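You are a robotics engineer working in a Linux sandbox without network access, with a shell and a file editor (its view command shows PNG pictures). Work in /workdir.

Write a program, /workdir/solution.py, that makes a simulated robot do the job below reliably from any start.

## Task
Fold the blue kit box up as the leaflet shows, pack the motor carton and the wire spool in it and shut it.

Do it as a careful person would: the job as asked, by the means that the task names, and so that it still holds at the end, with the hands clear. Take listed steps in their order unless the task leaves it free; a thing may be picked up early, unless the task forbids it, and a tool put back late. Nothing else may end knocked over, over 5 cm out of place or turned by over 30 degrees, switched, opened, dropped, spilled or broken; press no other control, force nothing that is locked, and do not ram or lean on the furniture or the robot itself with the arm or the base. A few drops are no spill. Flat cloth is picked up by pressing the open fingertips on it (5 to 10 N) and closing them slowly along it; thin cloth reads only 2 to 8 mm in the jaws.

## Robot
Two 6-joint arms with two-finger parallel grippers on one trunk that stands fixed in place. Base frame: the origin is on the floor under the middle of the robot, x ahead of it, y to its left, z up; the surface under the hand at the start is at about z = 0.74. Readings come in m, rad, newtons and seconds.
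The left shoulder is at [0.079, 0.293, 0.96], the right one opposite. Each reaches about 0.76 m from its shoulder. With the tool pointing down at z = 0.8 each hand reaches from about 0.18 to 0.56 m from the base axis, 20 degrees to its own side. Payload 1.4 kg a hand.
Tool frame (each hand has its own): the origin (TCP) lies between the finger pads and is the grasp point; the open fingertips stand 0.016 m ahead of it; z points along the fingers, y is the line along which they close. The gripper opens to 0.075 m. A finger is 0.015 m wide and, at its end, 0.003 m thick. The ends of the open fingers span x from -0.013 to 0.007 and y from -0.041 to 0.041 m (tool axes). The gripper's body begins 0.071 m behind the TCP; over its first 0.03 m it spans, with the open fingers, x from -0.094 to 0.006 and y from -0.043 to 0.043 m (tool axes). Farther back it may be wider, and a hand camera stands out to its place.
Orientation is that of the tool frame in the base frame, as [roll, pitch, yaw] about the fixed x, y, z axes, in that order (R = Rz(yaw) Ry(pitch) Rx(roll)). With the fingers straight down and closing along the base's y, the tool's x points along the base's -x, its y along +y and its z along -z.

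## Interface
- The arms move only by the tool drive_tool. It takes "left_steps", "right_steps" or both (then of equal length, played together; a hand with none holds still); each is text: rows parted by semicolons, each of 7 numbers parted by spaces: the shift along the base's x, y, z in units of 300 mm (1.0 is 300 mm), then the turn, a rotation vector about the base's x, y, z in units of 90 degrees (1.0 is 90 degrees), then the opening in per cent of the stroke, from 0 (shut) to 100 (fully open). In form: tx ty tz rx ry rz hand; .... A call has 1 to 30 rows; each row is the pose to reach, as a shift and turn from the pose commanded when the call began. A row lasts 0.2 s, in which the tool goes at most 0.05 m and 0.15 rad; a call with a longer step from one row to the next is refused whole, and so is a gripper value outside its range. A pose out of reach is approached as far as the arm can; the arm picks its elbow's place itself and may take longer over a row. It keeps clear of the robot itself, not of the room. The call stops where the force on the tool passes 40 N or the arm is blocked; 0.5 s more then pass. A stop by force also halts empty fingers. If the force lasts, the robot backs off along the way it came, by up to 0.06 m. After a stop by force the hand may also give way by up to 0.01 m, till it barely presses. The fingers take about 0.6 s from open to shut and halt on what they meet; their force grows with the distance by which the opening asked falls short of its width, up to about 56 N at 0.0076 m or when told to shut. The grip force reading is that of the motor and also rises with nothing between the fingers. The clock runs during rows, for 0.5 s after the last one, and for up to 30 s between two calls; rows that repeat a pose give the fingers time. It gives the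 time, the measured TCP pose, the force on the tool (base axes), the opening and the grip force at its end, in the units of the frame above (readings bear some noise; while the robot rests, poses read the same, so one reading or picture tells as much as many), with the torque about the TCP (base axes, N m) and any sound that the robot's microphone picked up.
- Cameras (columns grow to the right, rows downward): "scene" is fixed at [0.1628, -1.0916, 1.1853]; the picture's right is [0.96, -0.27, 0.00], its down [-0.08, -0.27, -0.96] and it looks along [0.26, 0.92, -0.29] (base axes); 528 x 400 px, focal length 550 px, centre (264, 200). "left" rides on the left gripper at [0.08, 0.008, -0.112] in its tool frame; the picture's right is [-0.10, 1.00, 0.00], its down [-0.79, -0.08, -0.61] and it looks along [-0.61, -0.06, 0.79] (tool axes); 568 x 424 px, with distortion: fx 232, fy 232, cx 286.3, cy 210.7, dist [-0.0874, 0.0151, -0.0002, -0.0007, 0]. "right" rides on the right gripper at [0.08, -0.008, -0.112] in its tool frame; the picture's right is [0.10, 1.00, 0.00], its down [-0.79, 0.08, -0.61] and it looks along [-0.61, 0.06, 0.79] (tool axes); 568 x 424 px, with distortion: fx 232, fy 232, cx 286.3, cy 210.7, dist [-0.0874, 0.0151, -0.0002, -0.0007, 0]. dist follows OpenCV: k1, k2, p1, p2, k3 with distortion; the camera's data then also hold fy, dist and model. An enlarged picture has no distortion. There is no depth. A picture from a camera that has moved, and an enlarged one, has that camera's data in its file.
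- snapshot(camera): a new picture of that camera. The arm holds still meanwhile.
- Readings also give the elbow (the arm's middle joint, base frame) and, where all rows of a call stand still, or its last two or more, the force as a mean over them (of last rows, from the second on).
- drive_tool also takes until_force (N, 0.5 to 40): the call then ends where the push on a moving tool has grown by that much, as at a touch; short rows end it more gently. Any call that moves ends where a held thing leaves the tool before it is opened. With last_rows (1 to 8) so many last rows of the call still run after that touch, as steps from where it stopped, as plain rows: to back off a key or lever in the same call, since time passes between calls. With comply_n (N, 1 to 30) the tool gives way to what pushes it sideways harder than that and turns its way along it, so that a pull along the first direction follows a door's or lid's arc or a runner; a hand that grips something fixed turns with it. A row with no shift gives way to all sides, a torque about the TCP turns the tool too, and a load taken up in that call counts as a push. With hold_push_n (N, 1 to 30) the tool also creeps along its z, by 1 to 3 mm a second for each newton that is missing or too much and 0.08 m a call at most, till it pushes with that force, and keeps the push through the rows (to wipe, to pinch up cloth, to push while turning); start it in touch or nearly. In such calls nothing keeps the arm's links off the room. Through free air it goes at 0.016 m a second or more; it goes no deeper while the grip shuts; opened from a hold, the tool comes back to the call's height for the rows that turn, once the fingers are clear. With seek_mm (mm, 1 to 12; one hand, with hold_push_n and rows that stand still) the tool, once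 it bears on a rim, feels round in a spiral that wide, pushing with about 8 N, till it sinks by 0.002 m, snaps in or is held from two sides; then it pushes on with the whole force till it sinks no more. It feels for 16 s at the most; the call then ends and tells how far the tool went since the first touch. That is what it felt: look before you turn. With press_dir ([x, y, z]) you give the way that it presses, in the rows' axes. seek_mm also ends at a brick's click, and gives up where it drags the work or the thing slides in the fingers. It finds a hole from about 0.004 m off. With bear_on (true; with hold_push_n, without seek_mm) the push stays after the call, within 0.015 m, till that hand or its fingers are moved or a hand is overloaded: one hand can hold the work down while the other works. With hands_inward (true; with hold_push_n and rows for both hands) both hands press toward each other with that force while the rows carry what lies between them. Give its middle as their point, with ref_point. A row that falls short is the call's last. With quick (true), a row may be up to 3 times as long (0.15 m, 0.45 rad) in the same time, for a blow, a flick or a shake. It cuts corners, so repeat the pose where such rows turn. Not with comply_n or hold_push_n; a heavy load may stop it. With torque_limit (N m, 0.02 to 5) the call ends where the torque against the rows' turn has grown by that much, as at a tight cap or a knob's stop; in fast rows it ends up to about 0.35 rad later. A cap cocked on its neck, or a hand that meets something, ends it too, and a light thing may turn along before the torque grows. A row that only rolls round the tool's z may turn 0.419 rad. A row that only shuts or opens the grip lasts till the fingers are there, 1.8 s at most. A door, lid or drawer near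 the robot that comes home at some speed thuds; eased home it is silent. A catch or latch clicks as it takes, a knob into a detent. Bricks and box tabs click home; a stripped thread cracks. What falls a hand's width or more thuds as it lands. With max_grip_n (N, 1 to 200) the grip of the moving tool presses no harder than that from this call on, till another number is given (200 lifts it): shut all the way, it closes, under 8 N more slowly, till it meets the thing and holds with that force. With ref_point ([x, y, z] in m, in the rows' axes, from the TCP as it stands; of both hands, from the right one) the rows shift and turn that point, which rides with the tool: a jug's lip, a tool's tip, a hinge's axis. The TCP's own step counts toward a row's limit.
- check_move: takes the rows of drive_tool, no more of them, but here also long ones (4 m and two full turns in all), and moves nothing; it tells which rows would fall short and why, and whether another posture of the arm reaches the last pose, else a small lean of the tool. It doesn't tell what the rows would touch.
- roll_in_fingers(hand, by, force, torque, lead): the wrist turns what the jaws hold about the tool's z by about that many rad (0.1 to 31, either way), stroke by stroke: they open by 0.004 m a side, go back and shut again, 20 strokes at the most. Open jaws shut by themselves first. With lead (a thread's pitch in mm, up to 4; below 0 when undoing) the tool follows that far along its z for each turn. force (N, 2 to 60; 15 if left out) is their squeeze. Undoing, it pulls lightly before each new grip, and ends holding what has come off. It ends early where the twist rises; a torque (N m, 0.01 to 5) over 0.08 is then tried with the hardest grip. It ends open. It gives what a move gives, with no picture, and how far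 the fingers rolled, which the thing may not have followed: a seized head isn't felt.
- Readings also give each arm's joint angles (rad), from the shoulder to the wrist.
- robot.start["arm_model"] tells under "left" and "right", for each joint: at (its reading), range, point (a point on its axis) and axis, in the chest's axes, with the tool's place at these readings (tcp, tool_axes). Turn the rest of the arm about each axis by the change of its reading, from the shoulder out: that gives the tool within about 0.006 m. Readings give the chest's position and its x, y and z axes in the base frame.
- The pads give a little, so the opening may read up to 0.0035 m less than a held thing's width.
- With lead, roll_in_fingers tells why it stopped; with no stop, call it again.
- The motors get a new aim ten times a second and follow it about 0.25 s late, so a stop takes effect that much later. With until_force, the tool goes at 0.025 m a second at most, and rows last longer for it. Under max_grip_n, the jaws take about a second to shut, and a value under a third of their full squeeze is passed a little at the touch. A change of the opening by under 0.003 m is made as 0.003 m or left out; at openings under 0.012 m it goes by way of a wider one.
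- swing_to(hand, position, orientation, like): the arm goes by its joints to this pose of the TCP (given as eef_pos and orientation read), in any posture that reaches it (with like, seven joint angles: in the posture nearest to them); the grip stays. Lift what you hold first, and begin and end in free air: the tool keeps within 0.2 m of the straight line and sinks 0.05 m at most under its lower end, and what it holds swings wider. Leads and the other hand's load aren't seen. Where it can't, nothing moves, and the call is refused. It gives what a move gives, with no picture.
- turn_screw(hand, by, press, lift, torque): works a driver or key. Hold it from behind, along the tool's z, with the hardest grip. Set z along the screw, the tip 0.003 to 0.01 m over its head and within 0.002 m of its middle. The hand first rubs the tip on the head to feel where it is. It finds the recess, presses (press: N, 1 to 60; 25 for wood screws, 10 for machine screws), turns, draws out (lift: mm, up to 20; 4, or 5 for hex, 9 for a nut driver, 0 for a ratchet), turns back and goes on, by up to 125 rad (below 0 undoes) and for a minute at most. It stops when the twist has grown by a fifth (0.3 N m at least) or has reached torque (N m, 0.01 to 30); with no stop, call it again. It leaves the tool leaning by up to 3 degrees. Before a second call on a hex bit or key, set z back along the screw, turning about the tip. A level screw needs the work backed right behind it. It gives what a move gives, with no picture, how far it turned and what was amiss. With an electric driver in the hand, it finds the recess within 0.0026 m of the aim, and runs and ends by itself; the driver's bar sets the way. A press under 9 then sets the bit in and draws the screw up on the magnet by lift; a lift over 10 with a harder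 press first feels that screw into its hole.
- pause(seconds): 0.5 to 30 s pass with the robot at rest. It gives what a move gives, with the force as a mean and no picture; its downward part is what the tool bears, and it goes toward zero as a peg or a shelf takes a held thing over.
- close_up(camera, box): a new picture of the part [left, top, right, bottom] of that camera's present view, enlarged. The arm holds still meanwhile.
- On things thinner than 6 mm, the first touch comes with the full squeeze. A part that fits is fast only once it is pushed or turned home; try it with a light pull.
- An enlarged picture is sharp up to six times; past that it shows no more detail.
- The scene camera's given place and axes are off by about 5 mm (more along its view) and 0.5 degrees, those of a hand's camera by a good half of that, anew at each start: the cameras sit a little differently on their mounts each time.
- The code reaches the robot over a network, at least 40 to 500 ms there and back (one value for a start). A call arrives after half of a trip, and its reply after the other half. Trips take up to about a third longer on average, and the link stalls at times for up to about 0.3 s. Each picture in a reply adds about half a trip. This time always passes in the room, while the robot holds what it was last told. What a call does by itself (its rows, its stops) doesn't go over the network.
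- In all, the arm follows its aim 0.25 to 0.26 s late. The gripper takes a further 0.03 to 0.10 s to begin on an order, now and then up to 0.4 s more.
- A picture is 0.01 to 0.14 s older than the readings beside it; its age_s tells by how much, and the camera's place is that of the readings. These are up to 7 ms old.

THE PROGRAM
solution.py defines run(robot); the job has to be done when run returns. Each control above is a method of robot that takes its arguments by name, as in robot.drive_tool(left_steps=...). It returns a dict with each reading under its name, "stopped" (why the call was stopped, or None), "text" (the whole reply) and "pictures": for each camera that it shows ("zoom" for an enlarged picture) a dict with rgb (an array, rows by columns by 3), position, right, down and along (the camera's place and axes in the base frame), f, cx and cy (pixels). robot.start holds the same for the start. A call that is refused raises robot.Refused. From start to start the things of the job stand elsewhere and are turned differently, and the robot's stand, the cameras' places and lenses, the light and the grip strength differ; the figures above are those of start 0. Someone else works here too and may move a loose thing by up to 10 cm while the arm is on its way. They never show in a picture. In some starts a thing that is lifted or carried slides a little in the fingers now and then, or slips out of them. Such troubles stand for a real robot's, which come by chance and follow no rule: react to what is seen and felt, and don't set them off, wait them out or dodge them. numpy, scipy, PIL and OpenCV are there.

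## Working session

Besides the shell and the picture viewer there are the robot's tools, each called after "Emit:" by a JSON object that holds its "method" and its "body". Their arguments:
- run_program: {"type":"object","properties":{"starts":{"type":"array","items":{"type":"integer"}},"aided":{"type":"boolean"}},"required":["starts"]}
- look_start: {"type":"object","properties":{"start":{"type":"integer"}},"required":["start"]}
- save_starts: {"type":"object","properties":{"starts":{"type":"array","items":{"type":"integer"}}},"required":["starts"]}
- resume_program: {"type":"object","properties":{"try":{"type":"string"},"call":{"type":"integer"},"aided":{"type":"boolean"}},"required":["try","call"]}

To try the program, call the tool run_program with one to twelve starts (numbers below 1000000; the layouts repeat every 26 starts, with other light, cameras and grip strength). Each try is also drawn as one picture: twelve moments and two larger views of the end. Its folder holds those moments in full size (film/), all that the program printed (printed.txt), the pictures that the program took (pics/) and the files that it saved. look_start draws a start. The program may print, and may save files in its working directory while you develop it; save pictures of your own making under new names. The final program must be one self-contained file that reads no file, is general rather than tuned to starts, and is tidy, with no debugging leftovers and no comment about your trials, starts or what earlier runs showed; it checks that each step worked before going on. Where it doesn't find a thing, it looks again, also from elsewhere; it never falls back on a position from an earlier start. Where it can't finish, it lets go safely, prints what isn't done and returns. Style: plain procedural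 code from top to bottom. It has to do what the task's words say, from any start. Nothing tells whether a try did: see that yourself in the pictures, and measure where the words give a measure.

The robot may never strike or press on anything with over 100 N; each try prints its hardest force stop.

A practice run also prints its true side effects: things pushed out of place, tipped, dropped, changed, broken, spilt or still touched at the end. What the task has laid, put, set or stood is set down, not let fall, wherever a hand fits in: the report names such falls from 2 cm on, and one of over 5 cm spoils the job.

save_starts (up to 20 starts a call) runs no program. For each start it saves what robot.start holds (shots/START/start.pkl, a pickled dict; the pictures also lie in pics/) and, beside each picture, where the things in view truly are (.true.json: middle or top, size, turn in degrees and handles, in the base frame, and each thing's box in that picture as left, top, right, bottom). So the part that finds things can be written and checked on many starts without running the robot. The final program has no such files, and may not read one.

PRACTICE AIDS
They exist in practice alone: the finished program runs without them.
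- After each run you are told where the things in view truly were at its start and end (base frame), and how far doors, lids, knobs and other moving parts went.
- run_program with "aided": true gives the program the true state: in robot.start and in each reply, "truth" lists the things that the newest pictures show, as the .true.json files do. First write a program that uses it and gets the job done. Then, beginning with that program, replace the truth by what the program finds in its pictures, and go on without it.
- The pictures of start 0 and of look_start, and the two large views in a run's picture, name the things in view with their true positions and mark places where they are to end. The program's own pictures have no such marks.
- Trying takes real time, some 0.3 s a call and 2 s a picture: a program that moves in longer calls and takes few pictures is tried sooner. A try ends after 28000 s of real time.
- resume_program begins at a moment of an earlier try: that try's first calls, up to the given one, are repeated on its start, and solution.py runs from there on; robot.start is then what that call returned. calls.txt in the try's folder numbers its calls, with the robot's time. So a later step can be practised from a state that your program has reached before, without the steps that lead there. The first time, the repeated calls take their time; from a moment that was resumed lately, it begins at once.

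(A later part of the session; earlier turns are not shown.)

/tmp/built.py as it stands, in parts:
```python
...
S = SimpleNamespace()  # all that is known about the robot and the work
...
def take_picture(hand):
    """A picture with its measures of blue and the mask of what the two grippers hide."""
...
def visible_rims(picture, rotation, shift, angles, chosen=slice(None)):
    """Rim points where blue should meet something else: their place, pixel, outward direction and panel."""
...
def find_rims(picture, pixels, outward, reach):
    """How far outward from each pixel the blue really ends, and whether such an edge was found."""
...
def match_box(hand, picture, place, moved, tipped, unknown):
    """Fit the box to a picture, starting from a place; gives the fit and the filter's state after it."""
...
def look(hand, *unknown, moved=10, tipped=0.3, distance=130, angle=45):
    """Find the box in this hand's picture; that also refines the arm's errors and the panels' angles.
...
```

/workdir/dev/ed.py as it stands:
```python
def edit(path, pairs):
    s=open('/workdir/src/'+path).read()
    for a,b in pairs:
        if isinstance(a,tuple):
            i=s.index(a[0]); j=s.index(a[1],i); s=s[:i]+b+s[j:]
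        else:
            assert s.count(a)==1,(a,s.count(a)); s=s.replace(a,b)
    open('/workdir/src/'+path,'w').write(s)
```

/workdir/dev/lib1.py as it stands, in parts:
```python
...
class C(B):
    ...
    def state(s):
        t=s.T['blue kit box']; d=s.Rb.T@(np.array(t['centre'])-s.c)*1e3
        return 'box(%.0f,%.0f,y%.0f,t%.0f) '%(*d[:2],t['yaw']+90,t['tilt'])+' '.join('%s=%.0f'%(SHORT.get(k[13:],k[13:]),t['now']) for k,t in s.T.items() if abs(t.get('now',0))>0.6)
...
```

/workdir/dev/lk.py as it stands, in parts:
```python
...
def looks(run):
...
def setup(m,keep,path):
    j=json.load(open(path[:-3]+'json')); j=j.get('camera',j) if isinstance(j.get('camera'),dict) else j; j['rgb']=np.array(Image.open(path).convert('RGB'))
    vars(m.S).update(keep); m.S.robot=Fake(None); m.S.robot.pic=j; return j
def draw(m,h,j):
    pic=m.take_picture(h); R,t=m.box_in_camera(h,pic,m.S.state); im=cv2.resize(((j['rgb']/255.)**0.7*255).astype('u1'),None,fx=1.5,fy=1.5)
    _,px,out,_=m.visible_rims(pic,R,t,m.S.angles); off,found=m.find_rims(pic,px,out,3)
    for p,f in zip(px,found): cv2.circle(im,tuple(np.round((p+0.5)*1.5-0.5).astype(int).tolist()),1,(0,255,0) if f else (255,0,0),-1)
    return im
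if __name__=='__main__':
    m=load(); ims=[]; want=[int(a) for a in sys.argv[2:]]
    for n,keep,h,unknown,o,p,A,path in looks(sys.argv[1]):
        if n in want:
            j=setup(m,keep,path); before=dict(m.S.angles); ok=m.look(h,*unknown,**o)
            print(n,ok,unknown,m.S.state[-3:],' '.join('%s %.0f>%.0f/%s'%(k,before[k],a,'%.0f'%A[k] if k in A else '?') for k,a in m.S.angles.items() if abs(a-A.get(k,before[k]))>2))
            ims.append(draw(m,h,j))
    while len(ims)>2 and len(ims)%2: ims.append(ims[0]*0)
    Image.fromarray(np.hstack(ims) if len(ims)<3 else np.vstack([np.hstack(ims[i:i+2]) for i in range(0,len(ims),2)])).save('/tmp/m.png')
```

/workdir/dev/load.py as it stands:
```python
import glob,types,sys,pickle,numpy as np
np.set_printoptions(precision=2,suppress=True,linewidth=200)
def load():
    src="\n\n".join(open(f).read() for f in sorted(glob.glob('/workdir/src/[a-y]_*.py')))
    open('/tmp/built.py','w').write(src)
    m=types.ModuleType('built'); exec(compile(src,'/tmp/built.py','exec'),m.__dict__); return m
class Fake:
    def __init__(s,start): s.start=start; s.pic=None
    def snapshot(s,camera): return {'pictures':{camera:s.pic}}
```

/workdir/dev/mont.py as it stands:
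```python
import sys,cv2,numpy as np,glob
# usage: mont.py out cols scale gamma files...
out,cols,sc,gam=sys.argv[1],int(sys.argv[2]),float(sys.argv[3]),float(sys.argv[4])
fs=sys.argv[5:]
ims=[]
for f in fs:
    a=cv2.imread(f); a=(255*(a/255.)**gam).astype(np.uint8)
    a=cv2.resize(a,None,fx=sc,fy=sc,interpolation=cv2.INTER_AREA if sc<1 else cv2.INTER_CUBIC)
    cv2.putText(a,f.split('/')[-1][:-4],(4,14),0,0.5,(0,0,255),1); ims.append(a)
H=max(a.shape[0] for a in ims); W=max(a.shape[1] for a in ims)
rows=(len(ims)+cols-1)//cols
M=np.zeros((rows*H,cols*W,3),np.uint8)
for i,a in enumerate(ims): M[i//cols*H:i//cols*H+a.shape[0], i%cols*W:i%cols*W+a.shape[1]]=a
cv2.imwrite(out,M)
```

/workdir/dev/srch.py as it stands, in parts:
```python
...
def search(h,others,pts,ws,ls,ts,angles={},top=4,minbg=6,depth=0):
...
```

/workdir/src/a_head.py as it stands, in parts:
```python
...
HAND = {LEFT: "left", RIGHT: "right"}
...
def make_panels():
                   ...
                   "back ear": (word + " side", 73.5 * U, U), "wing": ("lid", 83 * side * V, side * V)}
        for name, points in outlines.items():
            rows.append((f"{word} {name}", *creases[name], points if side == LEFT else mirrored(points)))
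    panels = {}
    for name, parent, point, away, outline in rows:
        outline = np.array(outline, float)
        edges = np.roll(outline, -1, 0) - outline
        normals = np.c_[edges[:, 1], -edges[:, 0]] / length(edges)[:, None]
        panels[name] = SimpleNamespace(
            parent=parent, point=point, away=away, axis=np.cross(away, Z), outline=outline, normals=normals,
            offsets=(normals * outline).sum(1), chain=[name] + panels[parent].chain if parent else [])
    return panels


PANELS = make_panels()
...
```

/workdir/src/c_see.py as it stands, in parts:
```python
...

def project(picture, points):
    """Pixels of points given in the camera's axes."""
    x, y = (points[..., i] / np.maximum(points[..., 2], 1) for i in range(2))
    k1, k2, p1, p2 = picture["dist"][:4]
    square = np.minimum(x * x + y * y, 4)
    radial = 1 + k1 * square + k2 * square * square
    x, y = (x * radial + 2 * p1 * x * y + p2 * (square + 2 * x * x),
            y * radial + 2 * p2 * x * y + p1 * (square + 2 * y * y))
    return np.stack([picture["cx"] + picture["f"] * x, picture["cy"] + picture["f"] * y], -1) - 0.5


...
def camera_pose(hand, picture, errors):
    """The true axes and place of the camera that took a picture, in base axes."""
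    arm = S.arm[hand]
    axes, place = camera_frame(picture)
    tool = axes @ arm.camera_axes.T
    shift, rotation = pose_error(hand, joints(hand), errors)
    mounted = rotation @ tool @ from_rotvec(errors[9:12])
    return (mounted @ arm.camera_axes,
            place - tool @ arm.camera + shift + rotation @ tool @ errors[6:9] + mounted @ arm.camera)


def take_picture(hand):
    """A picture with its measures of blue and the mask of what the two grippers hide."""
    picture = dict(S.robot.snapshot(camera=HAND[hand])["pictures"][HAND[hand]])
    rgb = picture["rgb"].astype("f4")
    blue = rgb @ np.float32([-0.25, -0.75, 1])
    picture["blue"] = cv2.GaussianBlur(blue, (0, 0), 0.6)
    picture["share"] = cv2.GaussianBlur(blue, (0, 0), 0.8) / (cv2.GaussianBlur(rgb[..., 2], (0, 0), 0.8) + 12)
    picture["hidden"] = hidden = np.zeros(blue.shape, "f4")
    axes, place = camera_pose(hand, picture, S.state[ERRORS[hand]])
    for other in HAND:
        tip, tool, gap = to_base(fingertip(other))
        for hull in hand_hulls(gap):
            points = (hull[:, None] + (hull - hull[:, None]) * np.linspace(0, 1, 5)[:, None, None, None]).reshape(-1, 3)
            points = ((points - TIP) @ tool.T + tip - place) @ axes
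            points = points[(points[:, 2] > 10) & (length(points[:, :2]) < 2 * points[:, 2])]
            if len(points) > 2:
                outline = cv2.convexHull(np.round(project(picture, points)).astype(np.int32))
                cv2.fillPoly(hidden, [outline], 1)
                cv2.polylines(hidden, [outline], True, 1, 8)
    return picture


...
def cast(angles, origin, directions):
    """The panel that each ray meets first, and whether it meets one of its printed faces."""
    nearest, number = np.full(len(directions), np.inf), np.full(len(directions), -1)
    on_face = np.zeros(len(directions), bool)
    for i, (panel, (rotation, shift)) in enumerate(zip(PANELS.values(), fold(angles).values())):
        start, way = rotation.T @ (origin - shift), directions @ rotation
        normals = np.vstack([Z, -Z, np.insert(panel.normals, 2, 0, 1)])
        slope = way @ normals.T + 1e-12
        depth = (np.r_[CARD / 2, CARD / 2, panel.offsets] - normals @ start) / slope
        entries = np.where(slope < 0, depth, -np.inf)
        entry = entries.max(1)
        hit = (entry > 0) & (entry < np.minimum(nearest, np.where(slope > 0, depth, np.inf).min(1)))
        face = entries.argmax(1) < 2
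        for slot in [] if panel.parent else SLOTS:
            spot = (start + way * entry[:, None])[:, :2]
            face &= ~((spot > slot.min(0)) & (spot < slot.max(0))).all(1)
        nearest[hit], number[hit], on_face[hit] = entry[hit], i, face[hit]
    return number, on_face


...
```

```bash
cd /workdir; grep LOOK runs/096_start1020/log.txt | head -9 | cut -c1-130; echo; grep LOOK runs/096_start1022/log.txt | cut -c1-130; python dev/lk.py 096_start1020 4 6; cp /tmp/m.png /tmp/m1.png; ls runs/096_start1020/pics | head -30
```

```text
LOOK 4 l 21/0.05? 329/0.76 ok [437.   20.6 -40.1] err [9.  2.6 0.9]  cpu0.5
LOOK 6 l 300/0.67 293/0.66 ok [435.3  17.  -40.7] err [ 7.3 -1.   0.3]  cpu0.5
LOOK 9 r 7/0.02? 22/0.06? FAILED [435.3  17.  -40.7] err [ 7.3 -1.   0.3]  cpu0.5
LOOK 11 r 6/0.01? 48/0.12? FAILED [435.3  17.  -40.7] err [ 7.3 -1.   0.3]  cpu0.5
LOOK 13 r 165/0.45? 23/0.08? FAILED [435.3  17.  -40.7] err [ 7.3 -1.   0.3]  cpu0.5
LOOK 15 r 19/0.05? 260/0.49? FAILED [435.3  17.  -40.7] err [ 7.3 -1.   0.3]  cpu0.5
LOOK 20 l 326/0.73 ok [436.   17.6 -40.7] err [ 8.  -0.4  0.3]  cpu0.2
LOOK 22 l 311/0.68 312/0.68 ok [435.2  16.5 -41. ] err [ 7.2 -1.5 -0. ]  cpu0.5
LOOK 25 r 7/0.02? 26/0.07? FAILED [435.2  16.5 -41. ] err [ 7.2 -1.5 -0. ]  cpu0.6

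LOOK 4 l 7/0.02? 88/0.18? FAILED [420.   0.   0.] err [-62.  99.  51.]  cpu0.5
LOOK 6 l 0/0.00? 121/0.41? FAILED [420.   0.   0.] err [-62.  99.  51.]  cpu0.4
LOOK 8 l 4/0.01? 272/0.53 ok [ 468.3 -102.   -52.4] err [-13.7  -3.   -1.4]  cpu0.4
LOOK 10 l 224/0.57 228/0.58 ok [ 471.3 -103.3  -51.6] err [-10.7  -4.3  -0.6]  cpu0.6
LOOK 13 r 262/0.55 264/0.55 ok [485.  -99.  -49.9] err [ 3.  -0.   1.1]  cpu0.5
LOOK 15 r 231/0.66 231/0.66 ok [ 488.2 -100.2  -50.3] err [ 6.2 -1.2  0.7]  cpu0.4
LOOK 44 r 239/0.61 232/0.59 ok [488.4 -97.  -50.9] err [6.4 2.  0.1]  cpu0.4
LOOK 72 r 190/0.50? 30/0.08? FAILED [400.   0.   0.] err [-5.  0.  9.]  cpu0.4
LOOK 74 r 197/0.46? 197/0.46? FAILED [400.   0.   0.] err [-5.  0.  9.]  cpu0.4
LOOK 76 r 191/0.46? 191/0.46? FAILED [400.   0.   0.] err [-5.  0.  9.]  cpu0.4
4 True () [437.02  20.62 -40.09] 
6 True () [435.35  16.96 -40.75] 
000_left.json
000_left.png
000_right.json
000_right.png
000_scene.json
000_scene.png
005_left.json
005_left.png
007_left.json
007_left.png
011_right.json
011_right.png
013_right.json
013_right.png
016_right.json
016_right.png
019_right.json
019_right.png
025_left.json
025_left.png
027_left.json
027_left.png
031_right.json
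031_right.png
034_right.json
034_right.png
036_right.json
036_right.png
039_right.json
039_right.png
```

```bash
cd /workdir; python dev/mont.py /tmp/m2.png 3 1 1 runs/096_start1020/pics/007_left.png runs/096_start1020/pics/011_right.png runs/096_start1020/pics/019_right.png $(ls runs/096_start1022/pics/*right.png | tail -3)
```

```text
(no output)
```

View /tmp/m2.png

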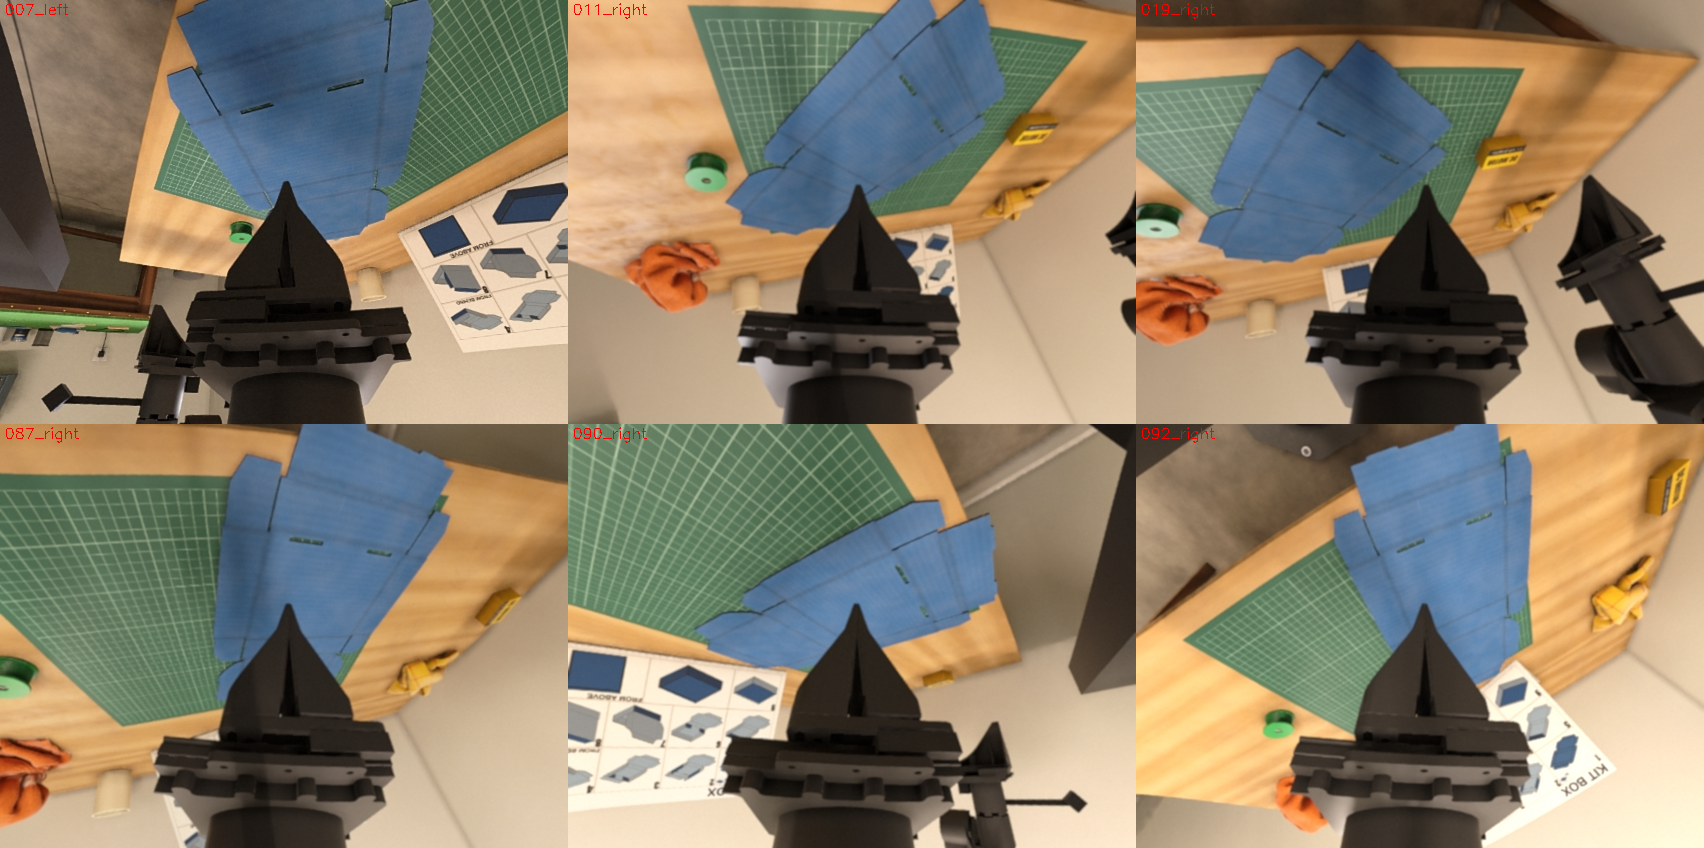

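```bash
cd /workdir; cat > /tmp/c.py <<'E'
import sys; sys.path.insert(0,'/workdir/dev')
from lk import *
m=load(); ims=[]
for run,want in (('096_start1020',[15,9]),('096_start1022',[72,76]),('096_start1019',[9])):
  for n,keep,h,unknown,o,p,A,path in looks(run):
    if n in want:
        j=setup(m,keep,path); pic=m.take_picture(h); sh=pic['share']; rgb=j['rgb']
        b=(rgb[...,2].astype(int)-rgb[...,0]>30)&(rgb[...,2].astype(int)>rgb[...,1])
        g=(rgb[...,1].astype(int)-rgb[...,0]>15)&(rgb[...,2].astype(int)<rgb[...,1])
        print(run,n,'blue rgb',np.median(rgb[b],0),'share',np.percentile(sh[b],[5,50,95]).round(2).tolist(),'mat',np.median(rgb[g],0),np.percentile(sh[g],[5,50,95]).round(2).tolist())
        m.S.state[-3:]=p
        fit=m.match_box(h,pic,m.S.state[-3:],25,0,()); print(fit.count,fit.quality,fit.change.round(3).tolist(),fit.trusted)
        im=cv2.resize(rgb,None,fx=1.5,fy=1.5)
        _,px,out,_=m.visible_rims(pic,fit.rotation,fit.shift,fit.angles); off,found=m.find_rims(pic,px,out,2)
        for q,f,o in zip(px,found,off): cv2.circle(im,tuple(np.round((q+0.5)*1.5-0.5).astype(int).tolist()),1,((0,255,0) if abs(o)<1.2 else (255,255,0)) if f else (255,0,0),-1)
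        ims.append(im)
Image.fromarray(np.vstack([np.hstack(ims[i:i+2]) for i in (0,2)])).save('/tmp/m.png')
E
python /tmp/c.py
```

```text
096_start1020 9 blue rgb [ 80. 108. 138.] share [0.21, 0.25, 0.28] mat [ 90. 117.  92.] [-0.29, -0.18, -0.13]
8 0.01805869074492099 [7.208, 2.082, 2.646, 0.005, -0.001, -0.011] False
096_start1020 15 blue rgb [ 77. 105. 134.] share [0.22, 0.25, 0.29] mat [106. 131. 108.] [-0.28, -0.13, -0.08]
24 0.05321507760532151 [-7.449, 1.327, -0.327, 0.002, 0.009, -0.124] False
096_start1022 72 blue rgb [ 85. 115. 148.] share [0.22, 0.25, 0.27] mat [ 94. 120.  92.] [-0.24, -0.2, -0.18]
186 0.4881889763779528 [6.618, 2.504, 0.937, 0.003, 0.002, 0.008] False
096_start1022 76 blue rgb [ 99. 133. 170.] share [0.21, 0.25, 0.27] mat [109. 140. 109.] [-0.27, -0.2, -0.18]
203 0.49033816425120774 [6.182, 3.397, 1.769, 0.005, 0.002, 0.009] False
096_start1019 9 blue rgb [ 79. 111. 150.] share [0.24, 0.29, 0.31] mat [ 86. 113.  92.] [-0.24, -0.14, -0.12]
329 0.8891891891891892 [-1.35, 7.42, 4.49, -0.019, -0.03, 0.042] True
```

View /tmp/m.png

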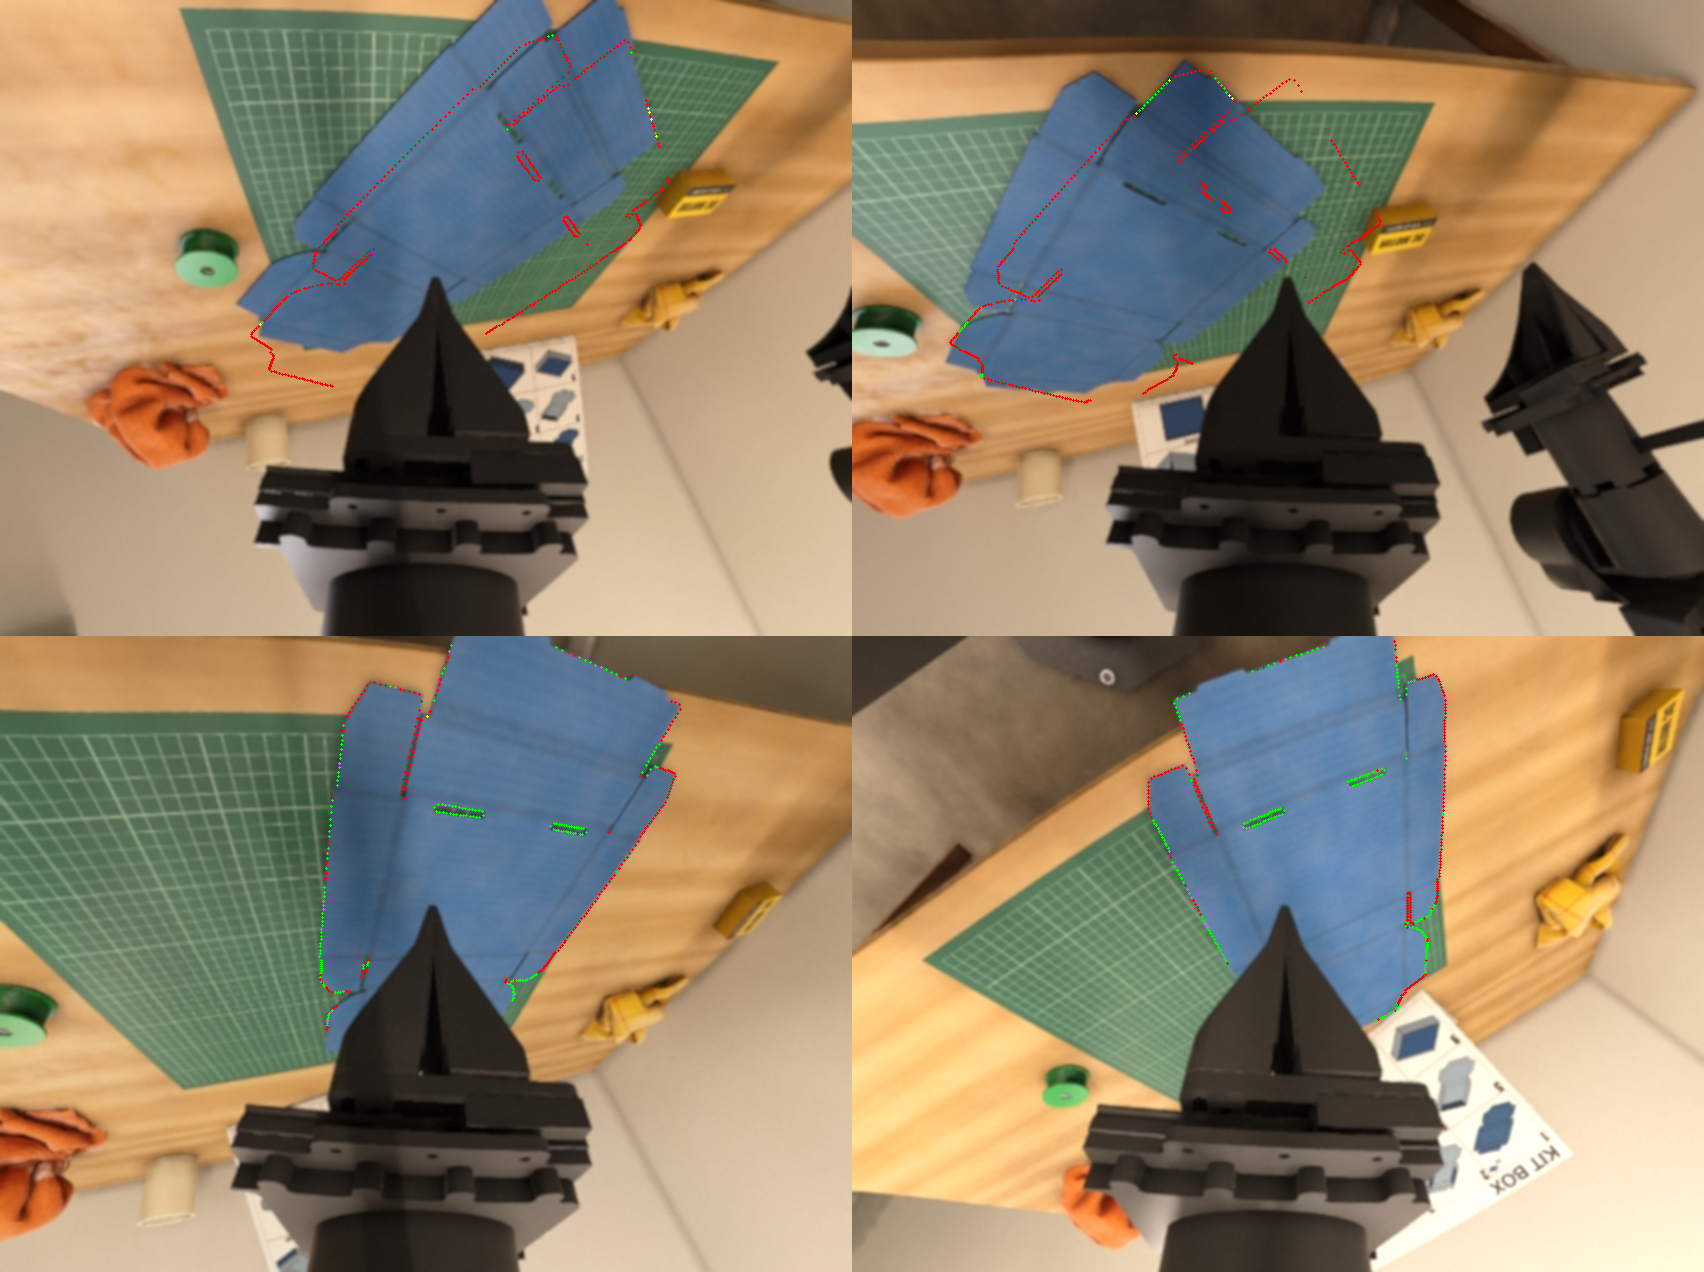

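```bash
cd /workdir; cat dev/lstat.py; cat > /tmp/c.py <<'E'
import glob,numpy as np,cv2,re
from PIL import Image
seen={}
for f in sorted(glob.glob('runs/*/pics/000_*.png')+glob.glob('shots/*/pics/000_*.png')):
    s=re.search(r'start(\d+)|shots/(\d+)',f); s=int(s.group(1) or s.group(2)); cam=f.split('_')[-1][:-4]
    if cam=='scene' or (s,cam) in seen: continue
    if f.startswith('runs') and 'from (' in open(f.split('/pics')[0]+'/printed.txt').read(): continue
    rgb=np.array(Image.open(f).convert('RGB')).astype('f4'); sh=cv2.GaussianBlur(rgb@np.float32([-.25,-.75,1]),(0,0),.8)/(cv2.GaussianBlur(rgb[...,2],(0,0),.8)+12)
    b=(sh>0.12)&(rgb[...,2]>50)
    if b.sum()>1500: seen[s,cam]=(np.median(sh[b]),np.median(rgb[b],0))
v=sorted((x[0],k,x[1].tolist()) for k,x in seen.items()); print(len(v)); print(np.percentile([a[0] for a in v],[0,5,25,50,75,95,100]).round(3))
for a in v[:6]+v[-4:]: print('%.3f'%a[0],*a[1:])
E
python /tmp/c.py
```

```text
# lstat.py glob...   per stage: looks ok/failed and the large errors
import sys,glob,re,collections
st=collections.OrderedDict()
for g in sys.argv[1:]:
  for d in sorted(glob.glob('runs/%s*'%g)):
    stage=''
    for l in open(d+'/log.txt'):
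        if l.startswith('#### stage'): stage=' '.join(l.split(' call')[0].split()[3:])
        if l.startswith('LOOK'):
            s=st.setdefault(stage,[0,0,[]]); ok=' ok ' in l; s[0]+=1; s[1]+=not ok
            if ok and 'err' in l:
                e=[float(x) for x in re.search(r'err \[(.*?)\]',l).group(1).split()]
                big=['%s%s/%s'%m for m in re.findall(r'(\w+) (-?\d+)/(-?\d+)',l.split('err')[1]) if abs(int(m[1])-int(m[2]))>14 and m[0] not in('top','in')]
                if big or max(abs(e[0]),abs(e[1]))>6.5: s[2].append('%s:%s %s%s'%(d[5:].replace('_start','.'),l.split()[1],','.join(big),' xy%.0f,%.0f'%tuple(e[:2]) if max(abs(e[0]),abs(e[1]))>6.5 else ''))
for k,(n,f,b) in st.items(): print(k,n,'failed',f,'; '.join(b)[:400])
104
[0.234 0.246 0.277 0.303 0.321 0.343 0.362]
0.234 (1018, 'right') [106.0, 139.0, 175.0]
0.236 (1022, 'left') [102.0, 132.0, 167.0]
0.241 (19, 'left') [104.0, 133.0, 171.0]
0.244 (1022, 'right') [106.0, 143.0, 181.0]
0.245 (123, 'right') [84.0, 116.0, 148.0]
0.246 (1017, 'right') [87.0, 120.0, 153.0]
0.346 (21, 'right') [67.0, 105.0, 152.0]
0.349 (40, 'left') [68.0, 105.0, 153.0]
0.352 (144, 'left') [60.0, 94.0, 139.0]
0.362 (144, 'right') [75.0, 115.0, 172.0]
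```

```bash
cd /workdir; nproc; cat dev/load.py; cat > dev/vb.py <<'E'
# vb.py out run...  replays all looks with the present source
import os; os.environ['OMP_NUM_THREADS']=os.environ['OPENBLAS_NUM_THREADS']='1'
import sys; sys.path.insert(0,'/workdir/dev')
from lk import *
from multiprocessing import Pool
cv2.setNumThreads(1)
def one(job):
    run,(n,keep,h,unknown,o,p,A,path)=job
    global m
    if 'm' not in globals():
        m=load(); mb=m.match_box
        def rec(*a):
            f=mb(*a); m.F.append(f); return f
        m.match_box=rec
    j=setup(m,keep,path); m.F=[]
    if os.environ.get('WORSE'):
        a=j['rgb'].astype('f4'); a=cv2.GaussianBlur(a,(0,0),0.7)*[1.04,1,0.95]; j['rgb']=np.clip(a,0,255).astype('u1')
    ok=m.look(h,*unknown,**o); f=max(m.F,key=lambda f:(f.trusted,f.count))
    e=m.S.state[-3:]-p+getattr(m.S,'off',0) if p is not None else np.zeros(3)
    return run,n,ok,f.count,f.quality,e,{k:m.S.angles[k]-A[k] for k in unknown if k in A},o.get('moved',10),unknown
if __name__=='__main__':
    jobs=[(r,l) for r in sys.argv[2:] for l in looks(r)]
    res=Pool(os.cpu_count()).map(one,jobs,4); pickle.dump(res,open('/tmp/vb_%s.pkl'%sys.argv[1],'wb'))
    for r in sys.argv[2:]:
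        x=[a for a in res if a[0]==r]; g=[a for a in x if a[2]]; late=[a for a in g if a[1]>140]
        print(r,len(x),'failed',[(a[1],round(a[4],2)) for a in x if not a[2]][:8],'q %.2f/%.2f'%(np.median([a[4] for a in g]),min(a[4] for a in g)),
              'err %.2f'%np.sqrt(np.mean([a[5][:2]**2 for a in late])) if late else '','big',[(a[1],k,round(v)) for a in g for k,v in a[6].items() if abs(v)>6])
E
R="096_start1020 096_start1022 096_start1018 096_start1017 094_start123 094_start144"; time python dev/vb.py a $R
```

```text
2
import glob,types,sys,pickle,numpy as np
np.set_printoptions(precision=2,suppress=True,linewidth=200)
def load():
    src="\n\n".join(open(f).read() for f in sorted(glob.glob('/workdir/src/[a-y]_*.py')))
    open('/tmp/built.py','w').write(src)
    m=types.ModuleType('built'); exec(compile(src,'/tmp/built.py','exec'),m.__dict__); return m
class Fake:
    def __init__(s,start): s.start=start; s.pic=None
    def snapshot(s,camera): return {'pictures':{camera:s.pic}}
096_start1020 18 failed [(9, np.float64(0.06)), (11, np.float64(0.12)), (13, np.float64(0.45)), (15, np.float64(0.49)), (25, np.float64(0.07)), (27, np.float64(0.1)), (29, np.float64(0.47)), (31, np.float64(0.47))] q 0.71/0.67  big []
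096_start1022 10 failed [(4, np.float64(0.18)), (6, np.float64(0.41)), (72, np.float64(0.5)), (74, np.float64(0.46)), (76, np.float64(0.46))] q 0.58/0.53  big []
096_start1018 74 failed [(419, np.float64(0.73)), (483, np.float64(0.7)), (553, np.float64(0.5))] q 0.72/0.50 err 1.06 big []
096_start1017 78 failed [(369, np.float64(0.48)), (371, np.float64(0.37)), (469, np.float64(0.75)), (471, np.float64(0.64)), (473, np.float64(0.7)), (494, np.float64(0.48)), (496, np.float64(0.48))] q 0.73/0.51 err 1.05 big []
094_start123 85 failed [(89, np.float64(0.32)), (154, np.float64(0.61)), (156, np.float64(0.41)), (158, np.float64(0.67)), (400, np.float64(0.48)), (446, np.float64(0.62)), (460, np.float64(0.71)), (462, np.float64(0.63))] q 0.68/0.51 err 1.08 big [(117, 'left side', -6)]
094_start144 71 failed [(444, np.float64(0.82))] q 0.82/0.60 err 0.89 big []
real	1m58.180s
user	3m52.096s
sys	0m1.020s
```

```bash
cd /workdir; sed -i 's/(a\[1\],round(a\[4\],2))/(a[1],int(100*a[4]))/' dev/vb.py; cat > /tmp/e1.py <<'E'
import sys; sys.path.insert(0,'/workdir/dev')
from ed import edit
edit('c_see.py', [
('''    blue = rgb @ np.float32([-0.25, -0.75, 1])
''','''    card = rgb[rgb @ BLUENESS > 0.15 * rgb[..., 2] + 5]
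    if len(card) > 500:
        # The card's own colour tells the camera's colour cast.
        colour = np.median(card, 0)
        rgb *= np.clip(CARD_COLOUR * colour[2] / colour, 0.75, 1.15)
    blue = rgb @ BLUENESS
'''),
('''def project(picture, points):''','''BLUENESS = np.float32([-0.25, -0.75, 1])
CARD_COLOUR = np.float32([0.46, 0.68, 1])


def project(picture, points):'''),
])
E
python /tmp/e1.py; R="096_start1020 096_start1022 096_start1018 096_start1017 094_start123 094_start144"; python dev/vb.py b $R
```

```text
096_start1020 18 failed [(11, 24), (27, 24), (43, 23)] q 0.81/0.76  big []
096_start1022 10 failed [] q 0.79/0.70  big []
096_start1018 74 failed [(419, 77), (483, 73), (555, 46)] q 0.83/0.56 err 1.22 big []
096_start1017 78 failed [(469, 82)] q 0.82/0.59 err 1.38 big []
094_start123 85 failed [(4, 27), (400, 76), (460, 78), (519, 47), (543, 40)] q 0.82/0.59 err 1.76 big []
094_start144 71 failed [(444, 81)] q 0.84/0.63 err 0.79 big []
```

```bash
cd /workdir; cat > dev/vc.py <<'E'
import pickle,sys,numpy as np
np.set_printoptions(precision=1,suppress=True)
a,b=(pickle.load(open('/tmp/vb_%s.pkl'%s,'rb')) for s in sys.argv[1:3])
for x,y in zip(a,b):
    if x[1]>140 and (x[2]!=y[2] and not y[2] or y[2] and np.abs(y[5][:2]).max()>3): print(x[0],x[1],x[8],'|',x[2],x[3],'%.2f'%x[4],x[5],'|',y[2],y[3],'%.2f'%y[4],y[5])
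E
python dev/vc.py a b; python dev/lk.py 094_start123 11 519 543 400
```

```text
096_start1018 353 () | True 173 0.80 [ 5.5 -2.1  0.3] | True 175 0.82 [ 6.1 -2.3  0.4]
096_start1018 555 () | True 122 0.52 [ 1.8 -0.   0.2] | False 109 0.47 [0.5 1.1 0.4]
096_start1017 347 () | True 182 0.84 [ 4.8  1.6 -0. ] | True 185 0.86 [5.3 1.2 0.2]
096_start1017 471 ('back', 'flap') | False 112 0.64 [-0.1  0.8 -0.7] | True 181 0.73 [ 4.6 -3.9 -0.5]
096_start1017 496 () | False 114 0.48 [-0.5  2.9 -0.7] | True 138 0.59 [ 3.1  2.8 -0.4]
094_start123 334 () | True 165 0.75 [ 6.2 -0.6  0.2] | True 177 0.80 [ 5.4 -0.8  0.4]
094_start123 448 ('right wing',) | True 130 0.74 [ 3.2 -3.2  0.2] | True 120 0.67 [ 10.1 -10.7  -0.7]
094_start123 462 ('back', 'flap') | False 115 0.63 [ 2.2 -3.2  0.2] | True 175 0.71 [ 2.3 -4.8 -0.1]
094_start144 319 () | True 176 0.81 [3.5 0.6 0.4] | True 180 0.84 [3.  0.7 0.3]
11 True () [460.91 -94.59 -15.16] 
400 False ('right back ear',) [405.82 -17.27  92.68] top 84>84/94 inner 95>95/86 right back ear 94>94/88
519 False () [420.88 -62.27  55.13] top 84>84/89 inner 95>95/90 flap 63>63/69 right back ear 93>93/88
543 False () [421.47 -59.88  55.14] top 84>84/89 inner 95>95/90 left back ear 101>101/95 right back ear 93>93/88
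```

View /tmp/m.png

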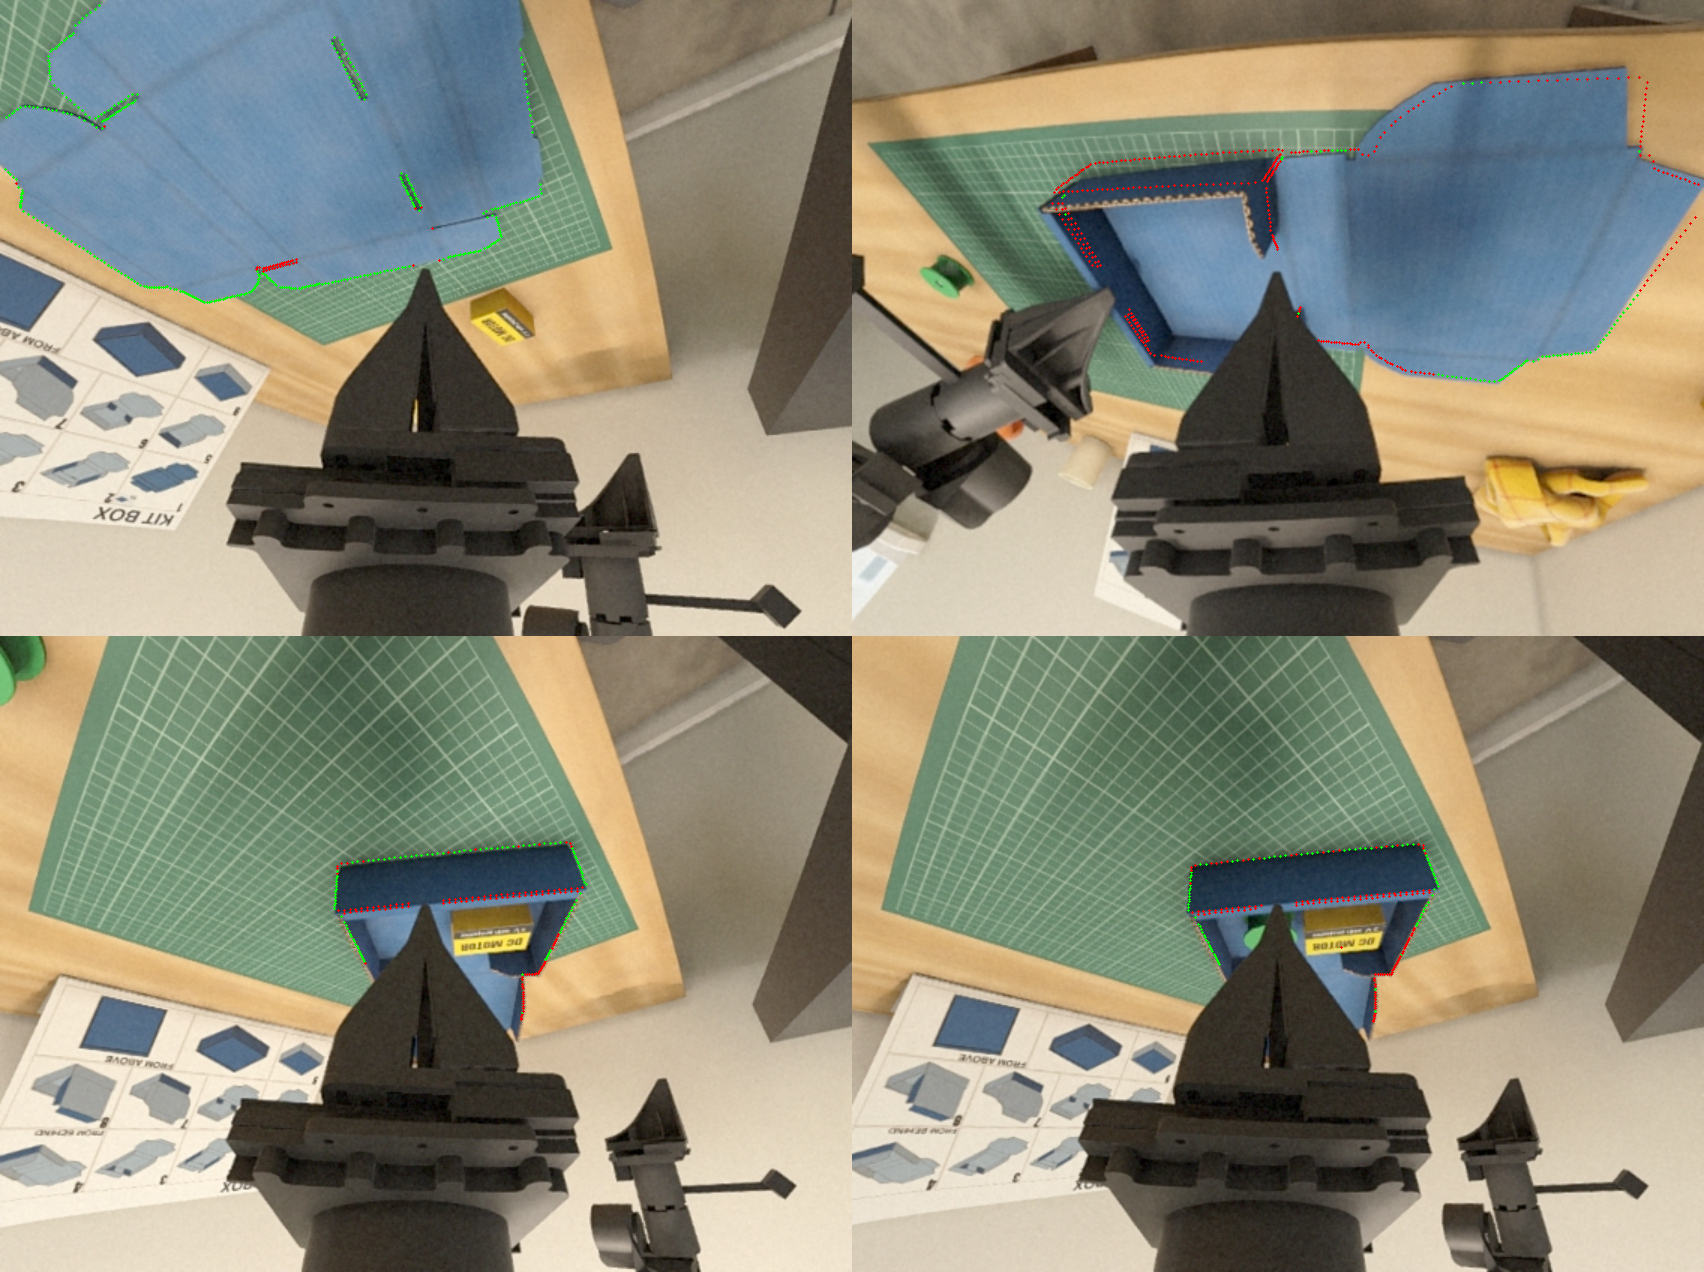

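```bash
cd /workdir; cat > /tmp/e1.py <<'E'
import sys; sys.path.insert(0,'/workdir/dev')
from ed import edit
edit('c_see.py', [
('''    if len(card) > 500:
        # The card's own colour tells the camera's colour cast.
        colour = np.median(card, 0)
        rgb *= np.clip(CARD_COLOUR * colour[2] / colour, 0.75, 1.15)
    blue = rgb @ BLUENESS
''','''    arm = S.arm[hand]
    if len(card) > arm.most_card:
        # The picture that shows the most of the card tells the camera's colour cast.
        colour = np.median(card, 0)
        arm.most_card, arm.balance = len(card), CARD_COLOUR * colour[2] / colour
    blue = rgb @ (arm.balance * BLUENESS)
'''),
])
edit('a_head.py',[])
edit('b_arm.py',[]) if False else None
E
python /tmp/e1.py 2>&1 | tail -1; grep -n "adrift=False" src/*.py
```

```text
src/b_arm.py:48:            command=(position, axes, STROKE), bias=np.zeros(3), push=np.zeros(3), play=0.0, adrift=False)
```

```bash
cd /workdir; cat > /tmp/e1.py <<'E'
import sys; sys.path.insert(0,'/workdir/dev')
from ed import edit
edit('b_arm.py',[('play=0.0, adrift=False)','play=0.0, adrift=False,\n            most_card=500, balance=np.ones(3, "f4"))')])
E
python /tmp/e1.py
python - <<'E'
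s=open('/workdir/dev/lk.py').read()
s=s.replace("m.S.robot.pic=j; return j","""m.S.robot.pic=j
    for h,a in m.S.arm.items():
        if not hasattr(a,'balance'): a.most_card,a.balance=balance(path,m.HAND[h],m)
    return j
_B={}
def balance(path,w,m):
    d=os.path.dirname(path)
    if (d,w) not in _B:
        best=(500,np.ones(3,'f4'))
        for f in sorted(glob.glob(d+'/0[0-3]*%s.png'%w))[1:4]:
            rgb=np.array(Image.open(f).convert('RGB')).astype('f4'); card=rgb[rgb@m.BLUENESS>0.15*rgb[...,2]+5]
            if len(card)>best[0]: c=np.median(card,0); best=(len(card),m.CARD_COLOUR*c[2]/c)
        _B[d,w]=best
    return _B[d,w]""")
open('/workdir/dev/lk.py','w').write(s)
E
R="096_start1020 096_start1022 096_start1018 096_start1017 094_start123 094_start144"; python dev/vb.py c $R;  python dev/vc.py a c
cp src/c_see.py /tmp/c_see_c.py; cp src/a_head.py /tmp/a_head_c.py
cat > /tmp/e1.py <<'E'
import sys; sys.path.insert(0,'/workdir/dev')
from ed import edit
edit('c_see.py',[('face = entries.argmax(1) < 2','face = panel.printed[entries.argmax(1)]')])
edit('a_head.py',[('''        panels[name] = SimpleNamespace(
''','''        hinges = [row[2:4] for row in rows if name in row[:2]]
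        creased = np.any([(outline + edges / 2 - hinge) @ normal == 0 for hinge, normal in np.array(hinges)[..., :2]], 0)
        panels[name] = SimpleNamespace(
'''),
('''            offsets=(normals * outline).sum(1), chain=[name] + panels[parent].chain if parent else [])''',
'''            offsets=(normals * outline).sum(1), printed=np.r_[True, True, creased],
            chain=[name] + panels[parent].chain if parent else [])''')])
E
python /tmp/e1.py; python - <<'E'
import sys; sys.path.insert(0,'/workdir/dev')
from load import *
m=load()
for k,p in m.PANELS.items(): print(k,p.printed[2:].astype(int))
E
python dev/vb.py d $R;  python dev/vc.py c d
```

```text
096_start1020 18 failed [(11, 24), (27, 24), (43, 23)] q 0.81/0.77  big []
096_start1022 10 failed [] q 0.79/0.69  big []
096_start1018 74 failed [(419, 77), (483, 72)] q 0.83/0.56 err 1.30 big []
096_start1017 78 failed [(469, 83)] q 0.82/0.54 err 1.37 big []
094_start123 85 failed [(4, 27), (400, 76), (460, 78)] q 0.81/0.56 err 1.77 big []
094_start144 71 failed [(444, 81)] q 0.84/0.64 err 0.81 big []
096_start1018 353 () | True 173 0.80 [ 5.5 -2.1  0.3] | True 173 0.81 [ 6.4 -2.4  0.4]
096_start1018 555 () | True 122 0.52 [ 1.8 -0.   0.2] | True 140 0.60 [3.1 1.2 0.1]
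096_start1017 347 () | True 182 0.84 [ 4.8  1.6 -0. ] | True 184 0.85 [5.6 1.2 0.3]
096_start1017 471 ('back', 'flap') | False 112 0.64 [-0.1  0.8 -0.7] | True 189 0.79 [ 3.8 -1.7 -0.5]
096_start1017 496 () | False 114 0.48 [-0.5  2.9 -0.7] | True 136 0.58 [ 3.2  2.9 -0.4]
094_start123 334 () | True 165 0.75 [ 6.2 -0.6  0.2] | True 177 0.80 [ 5.4 -0.8  0.4]
094_start123 448 ('right wing',) | True 130 0.74 [ 3.2 -3.2  0.2] | True 119 0.66 [ 10.  -10.9  -0.8]
094_start123 462 ('back', 'flap') | False 115 0.63 [ 2.2 -3.2  0.2] | True 173 0.70 [ 2.1 -4.2 -0.1]
094_start144 319 () | True 176 0.81 [3.5 0.6 0.4] | True 178 0.82 [3.3 0.6 0.3]
base [1 1 1 1]
front [0 1 0 1]
top [0 1 0 1]
inner [0 0 0 1]
back [0 1 0 1]
lid [1 1 1 1]
flap [0 1 0 0]
left side [1 0 1 1]
left front ear [1 0 0 0 0]
left back ear [0 0 0 1 0]
left wing [0 0 0 0 0 0 0 1]
right side [1 0 1 1]
right front ear [0 0 0 1 0]
right back ear [1 0 0 0 0]
right wing [0 0 0 0 0 0 0 1]
096_start1020 18 failed [(11, 24), (27, 24), (43, 24)] q 0.82/0.78  big []
096_start1022 10 failed [] q 0.79/0.70  big []
096_start1018 74 failed [(419, 96), (483, 78)] q 0.88/0.73 err 1.48 big []
096_start1017 78 failed [(469, 92), (598, 68)] q 0.87/0.72 err 1.55 big []
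094_start123 85 failed [(4, 26), (400, 93), (460, 88), (591, 85)] q 0.87/0.57 err 1.31 big []
094_start144 71 failed [(444, 91), (564, 100)] q 0.91/0.68 err 0.93 big []
096_start1018 353 () | True 173 0.81 [ 6.4 -2.4  0.4] | True 173 0.88 [ 6.6 -2.4  0.4]
096_start1018 491 () | True 304 0.85 [2.1 1.2 0.1] | True 302 0.91 [ 2.1  4.1 -0.3]
096_start1018 555 () | True 140 0.60 [3.1 1.2 0.1] | True 140 0.86 [3.1 1.2 0.1]
096_start1018 573 ('back',) | True 303 0.85 [1.9 0.6 1. ] | True 294 0.89 [1.8 4.6 0.4]
096_start1018 605 ('lid',) | True 110 0.68 [ 0.  -0.9 -0.3] | True 62 0.94 [-0.7  3.  -0.2]
096_start1017 347 () | True 184 0.85 [5.6 1.2 0.3] | True 183 0.91 [5.6 1.1 0.3]
096_start1017 471 ('back', 'flap') | True 189 0.79 [ 3.8 -1.7 -0.5] | True 200 0.86 [ 4.3 -3.2 -0.5]
096_start1017 481 () | True 309 0.87 [ 2.8  1.  -0.4] | True 289 0.88 [ 2.4  4.1 -0.8]
096_start1017 496 () | True 136 0.58 [ 3.2  2.9 -0.4] | True 138 0.86 [ 3.2  2.9 -0.4]
096_start1017 567 ('back',) | True 310 0.87 [ 2.1  1.3 -0.4] | True 293 0.90 [ 1.7  5.  -0.8]
096_start1017 598 ('lid',) | True 97 0.54 [ 0.2 -0.2 -0.7] | False 52 0.68 [ 1.5  5.7 -0.4]
094_start123 334 () | True 177 0.80 [ 5.4 -0.8  0.4] | True 174 0.85 [ 5.4 -0.8  0.4]
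094_start123 448 ('right wing',) | True 119 0.66 [ 10.  -10.9  -0.8] | True 157 0.87 [ 3.3 -2.9  0.3]
094_start123 462 ('back', 'flap') | True 173 0.70 [ 2.1 -4.2 -0.1] | True 189 0.79 [ 2.5 -5.5 -0.1]
094_start123 563 ('back',) | True 287 0.80 [1.1 0.4 0.4] | True 285 0.86 [ 1.3  4.1 -0.1]
094_start123 591 ('lid',) | True 90 0.59 [-1.1 -2.3  0.3] | False 60 0.86 [-0.9  4.6  0.4]
094_start144 319 () | True 178 0.82 [3.3 0.6 0.3] | True 176 0.88 [3.4 0.6 0.4]
094_start144 452 () | True 293 0.84 [-0.1  0.3  0.5] | True 289 0.91 [-0.2  3.6  0. ]
094_start144 534 ('back',) | True 306 0.87 [1.1 0.4 0.6] | True 292 0.91 [0.7 3.9 0.2]
094_start144 564 ('lid',) | True 112 0.65 [-0.8 -1.8  0.5] | False 50 1.00 [-0.7  6.4  0.7]
```

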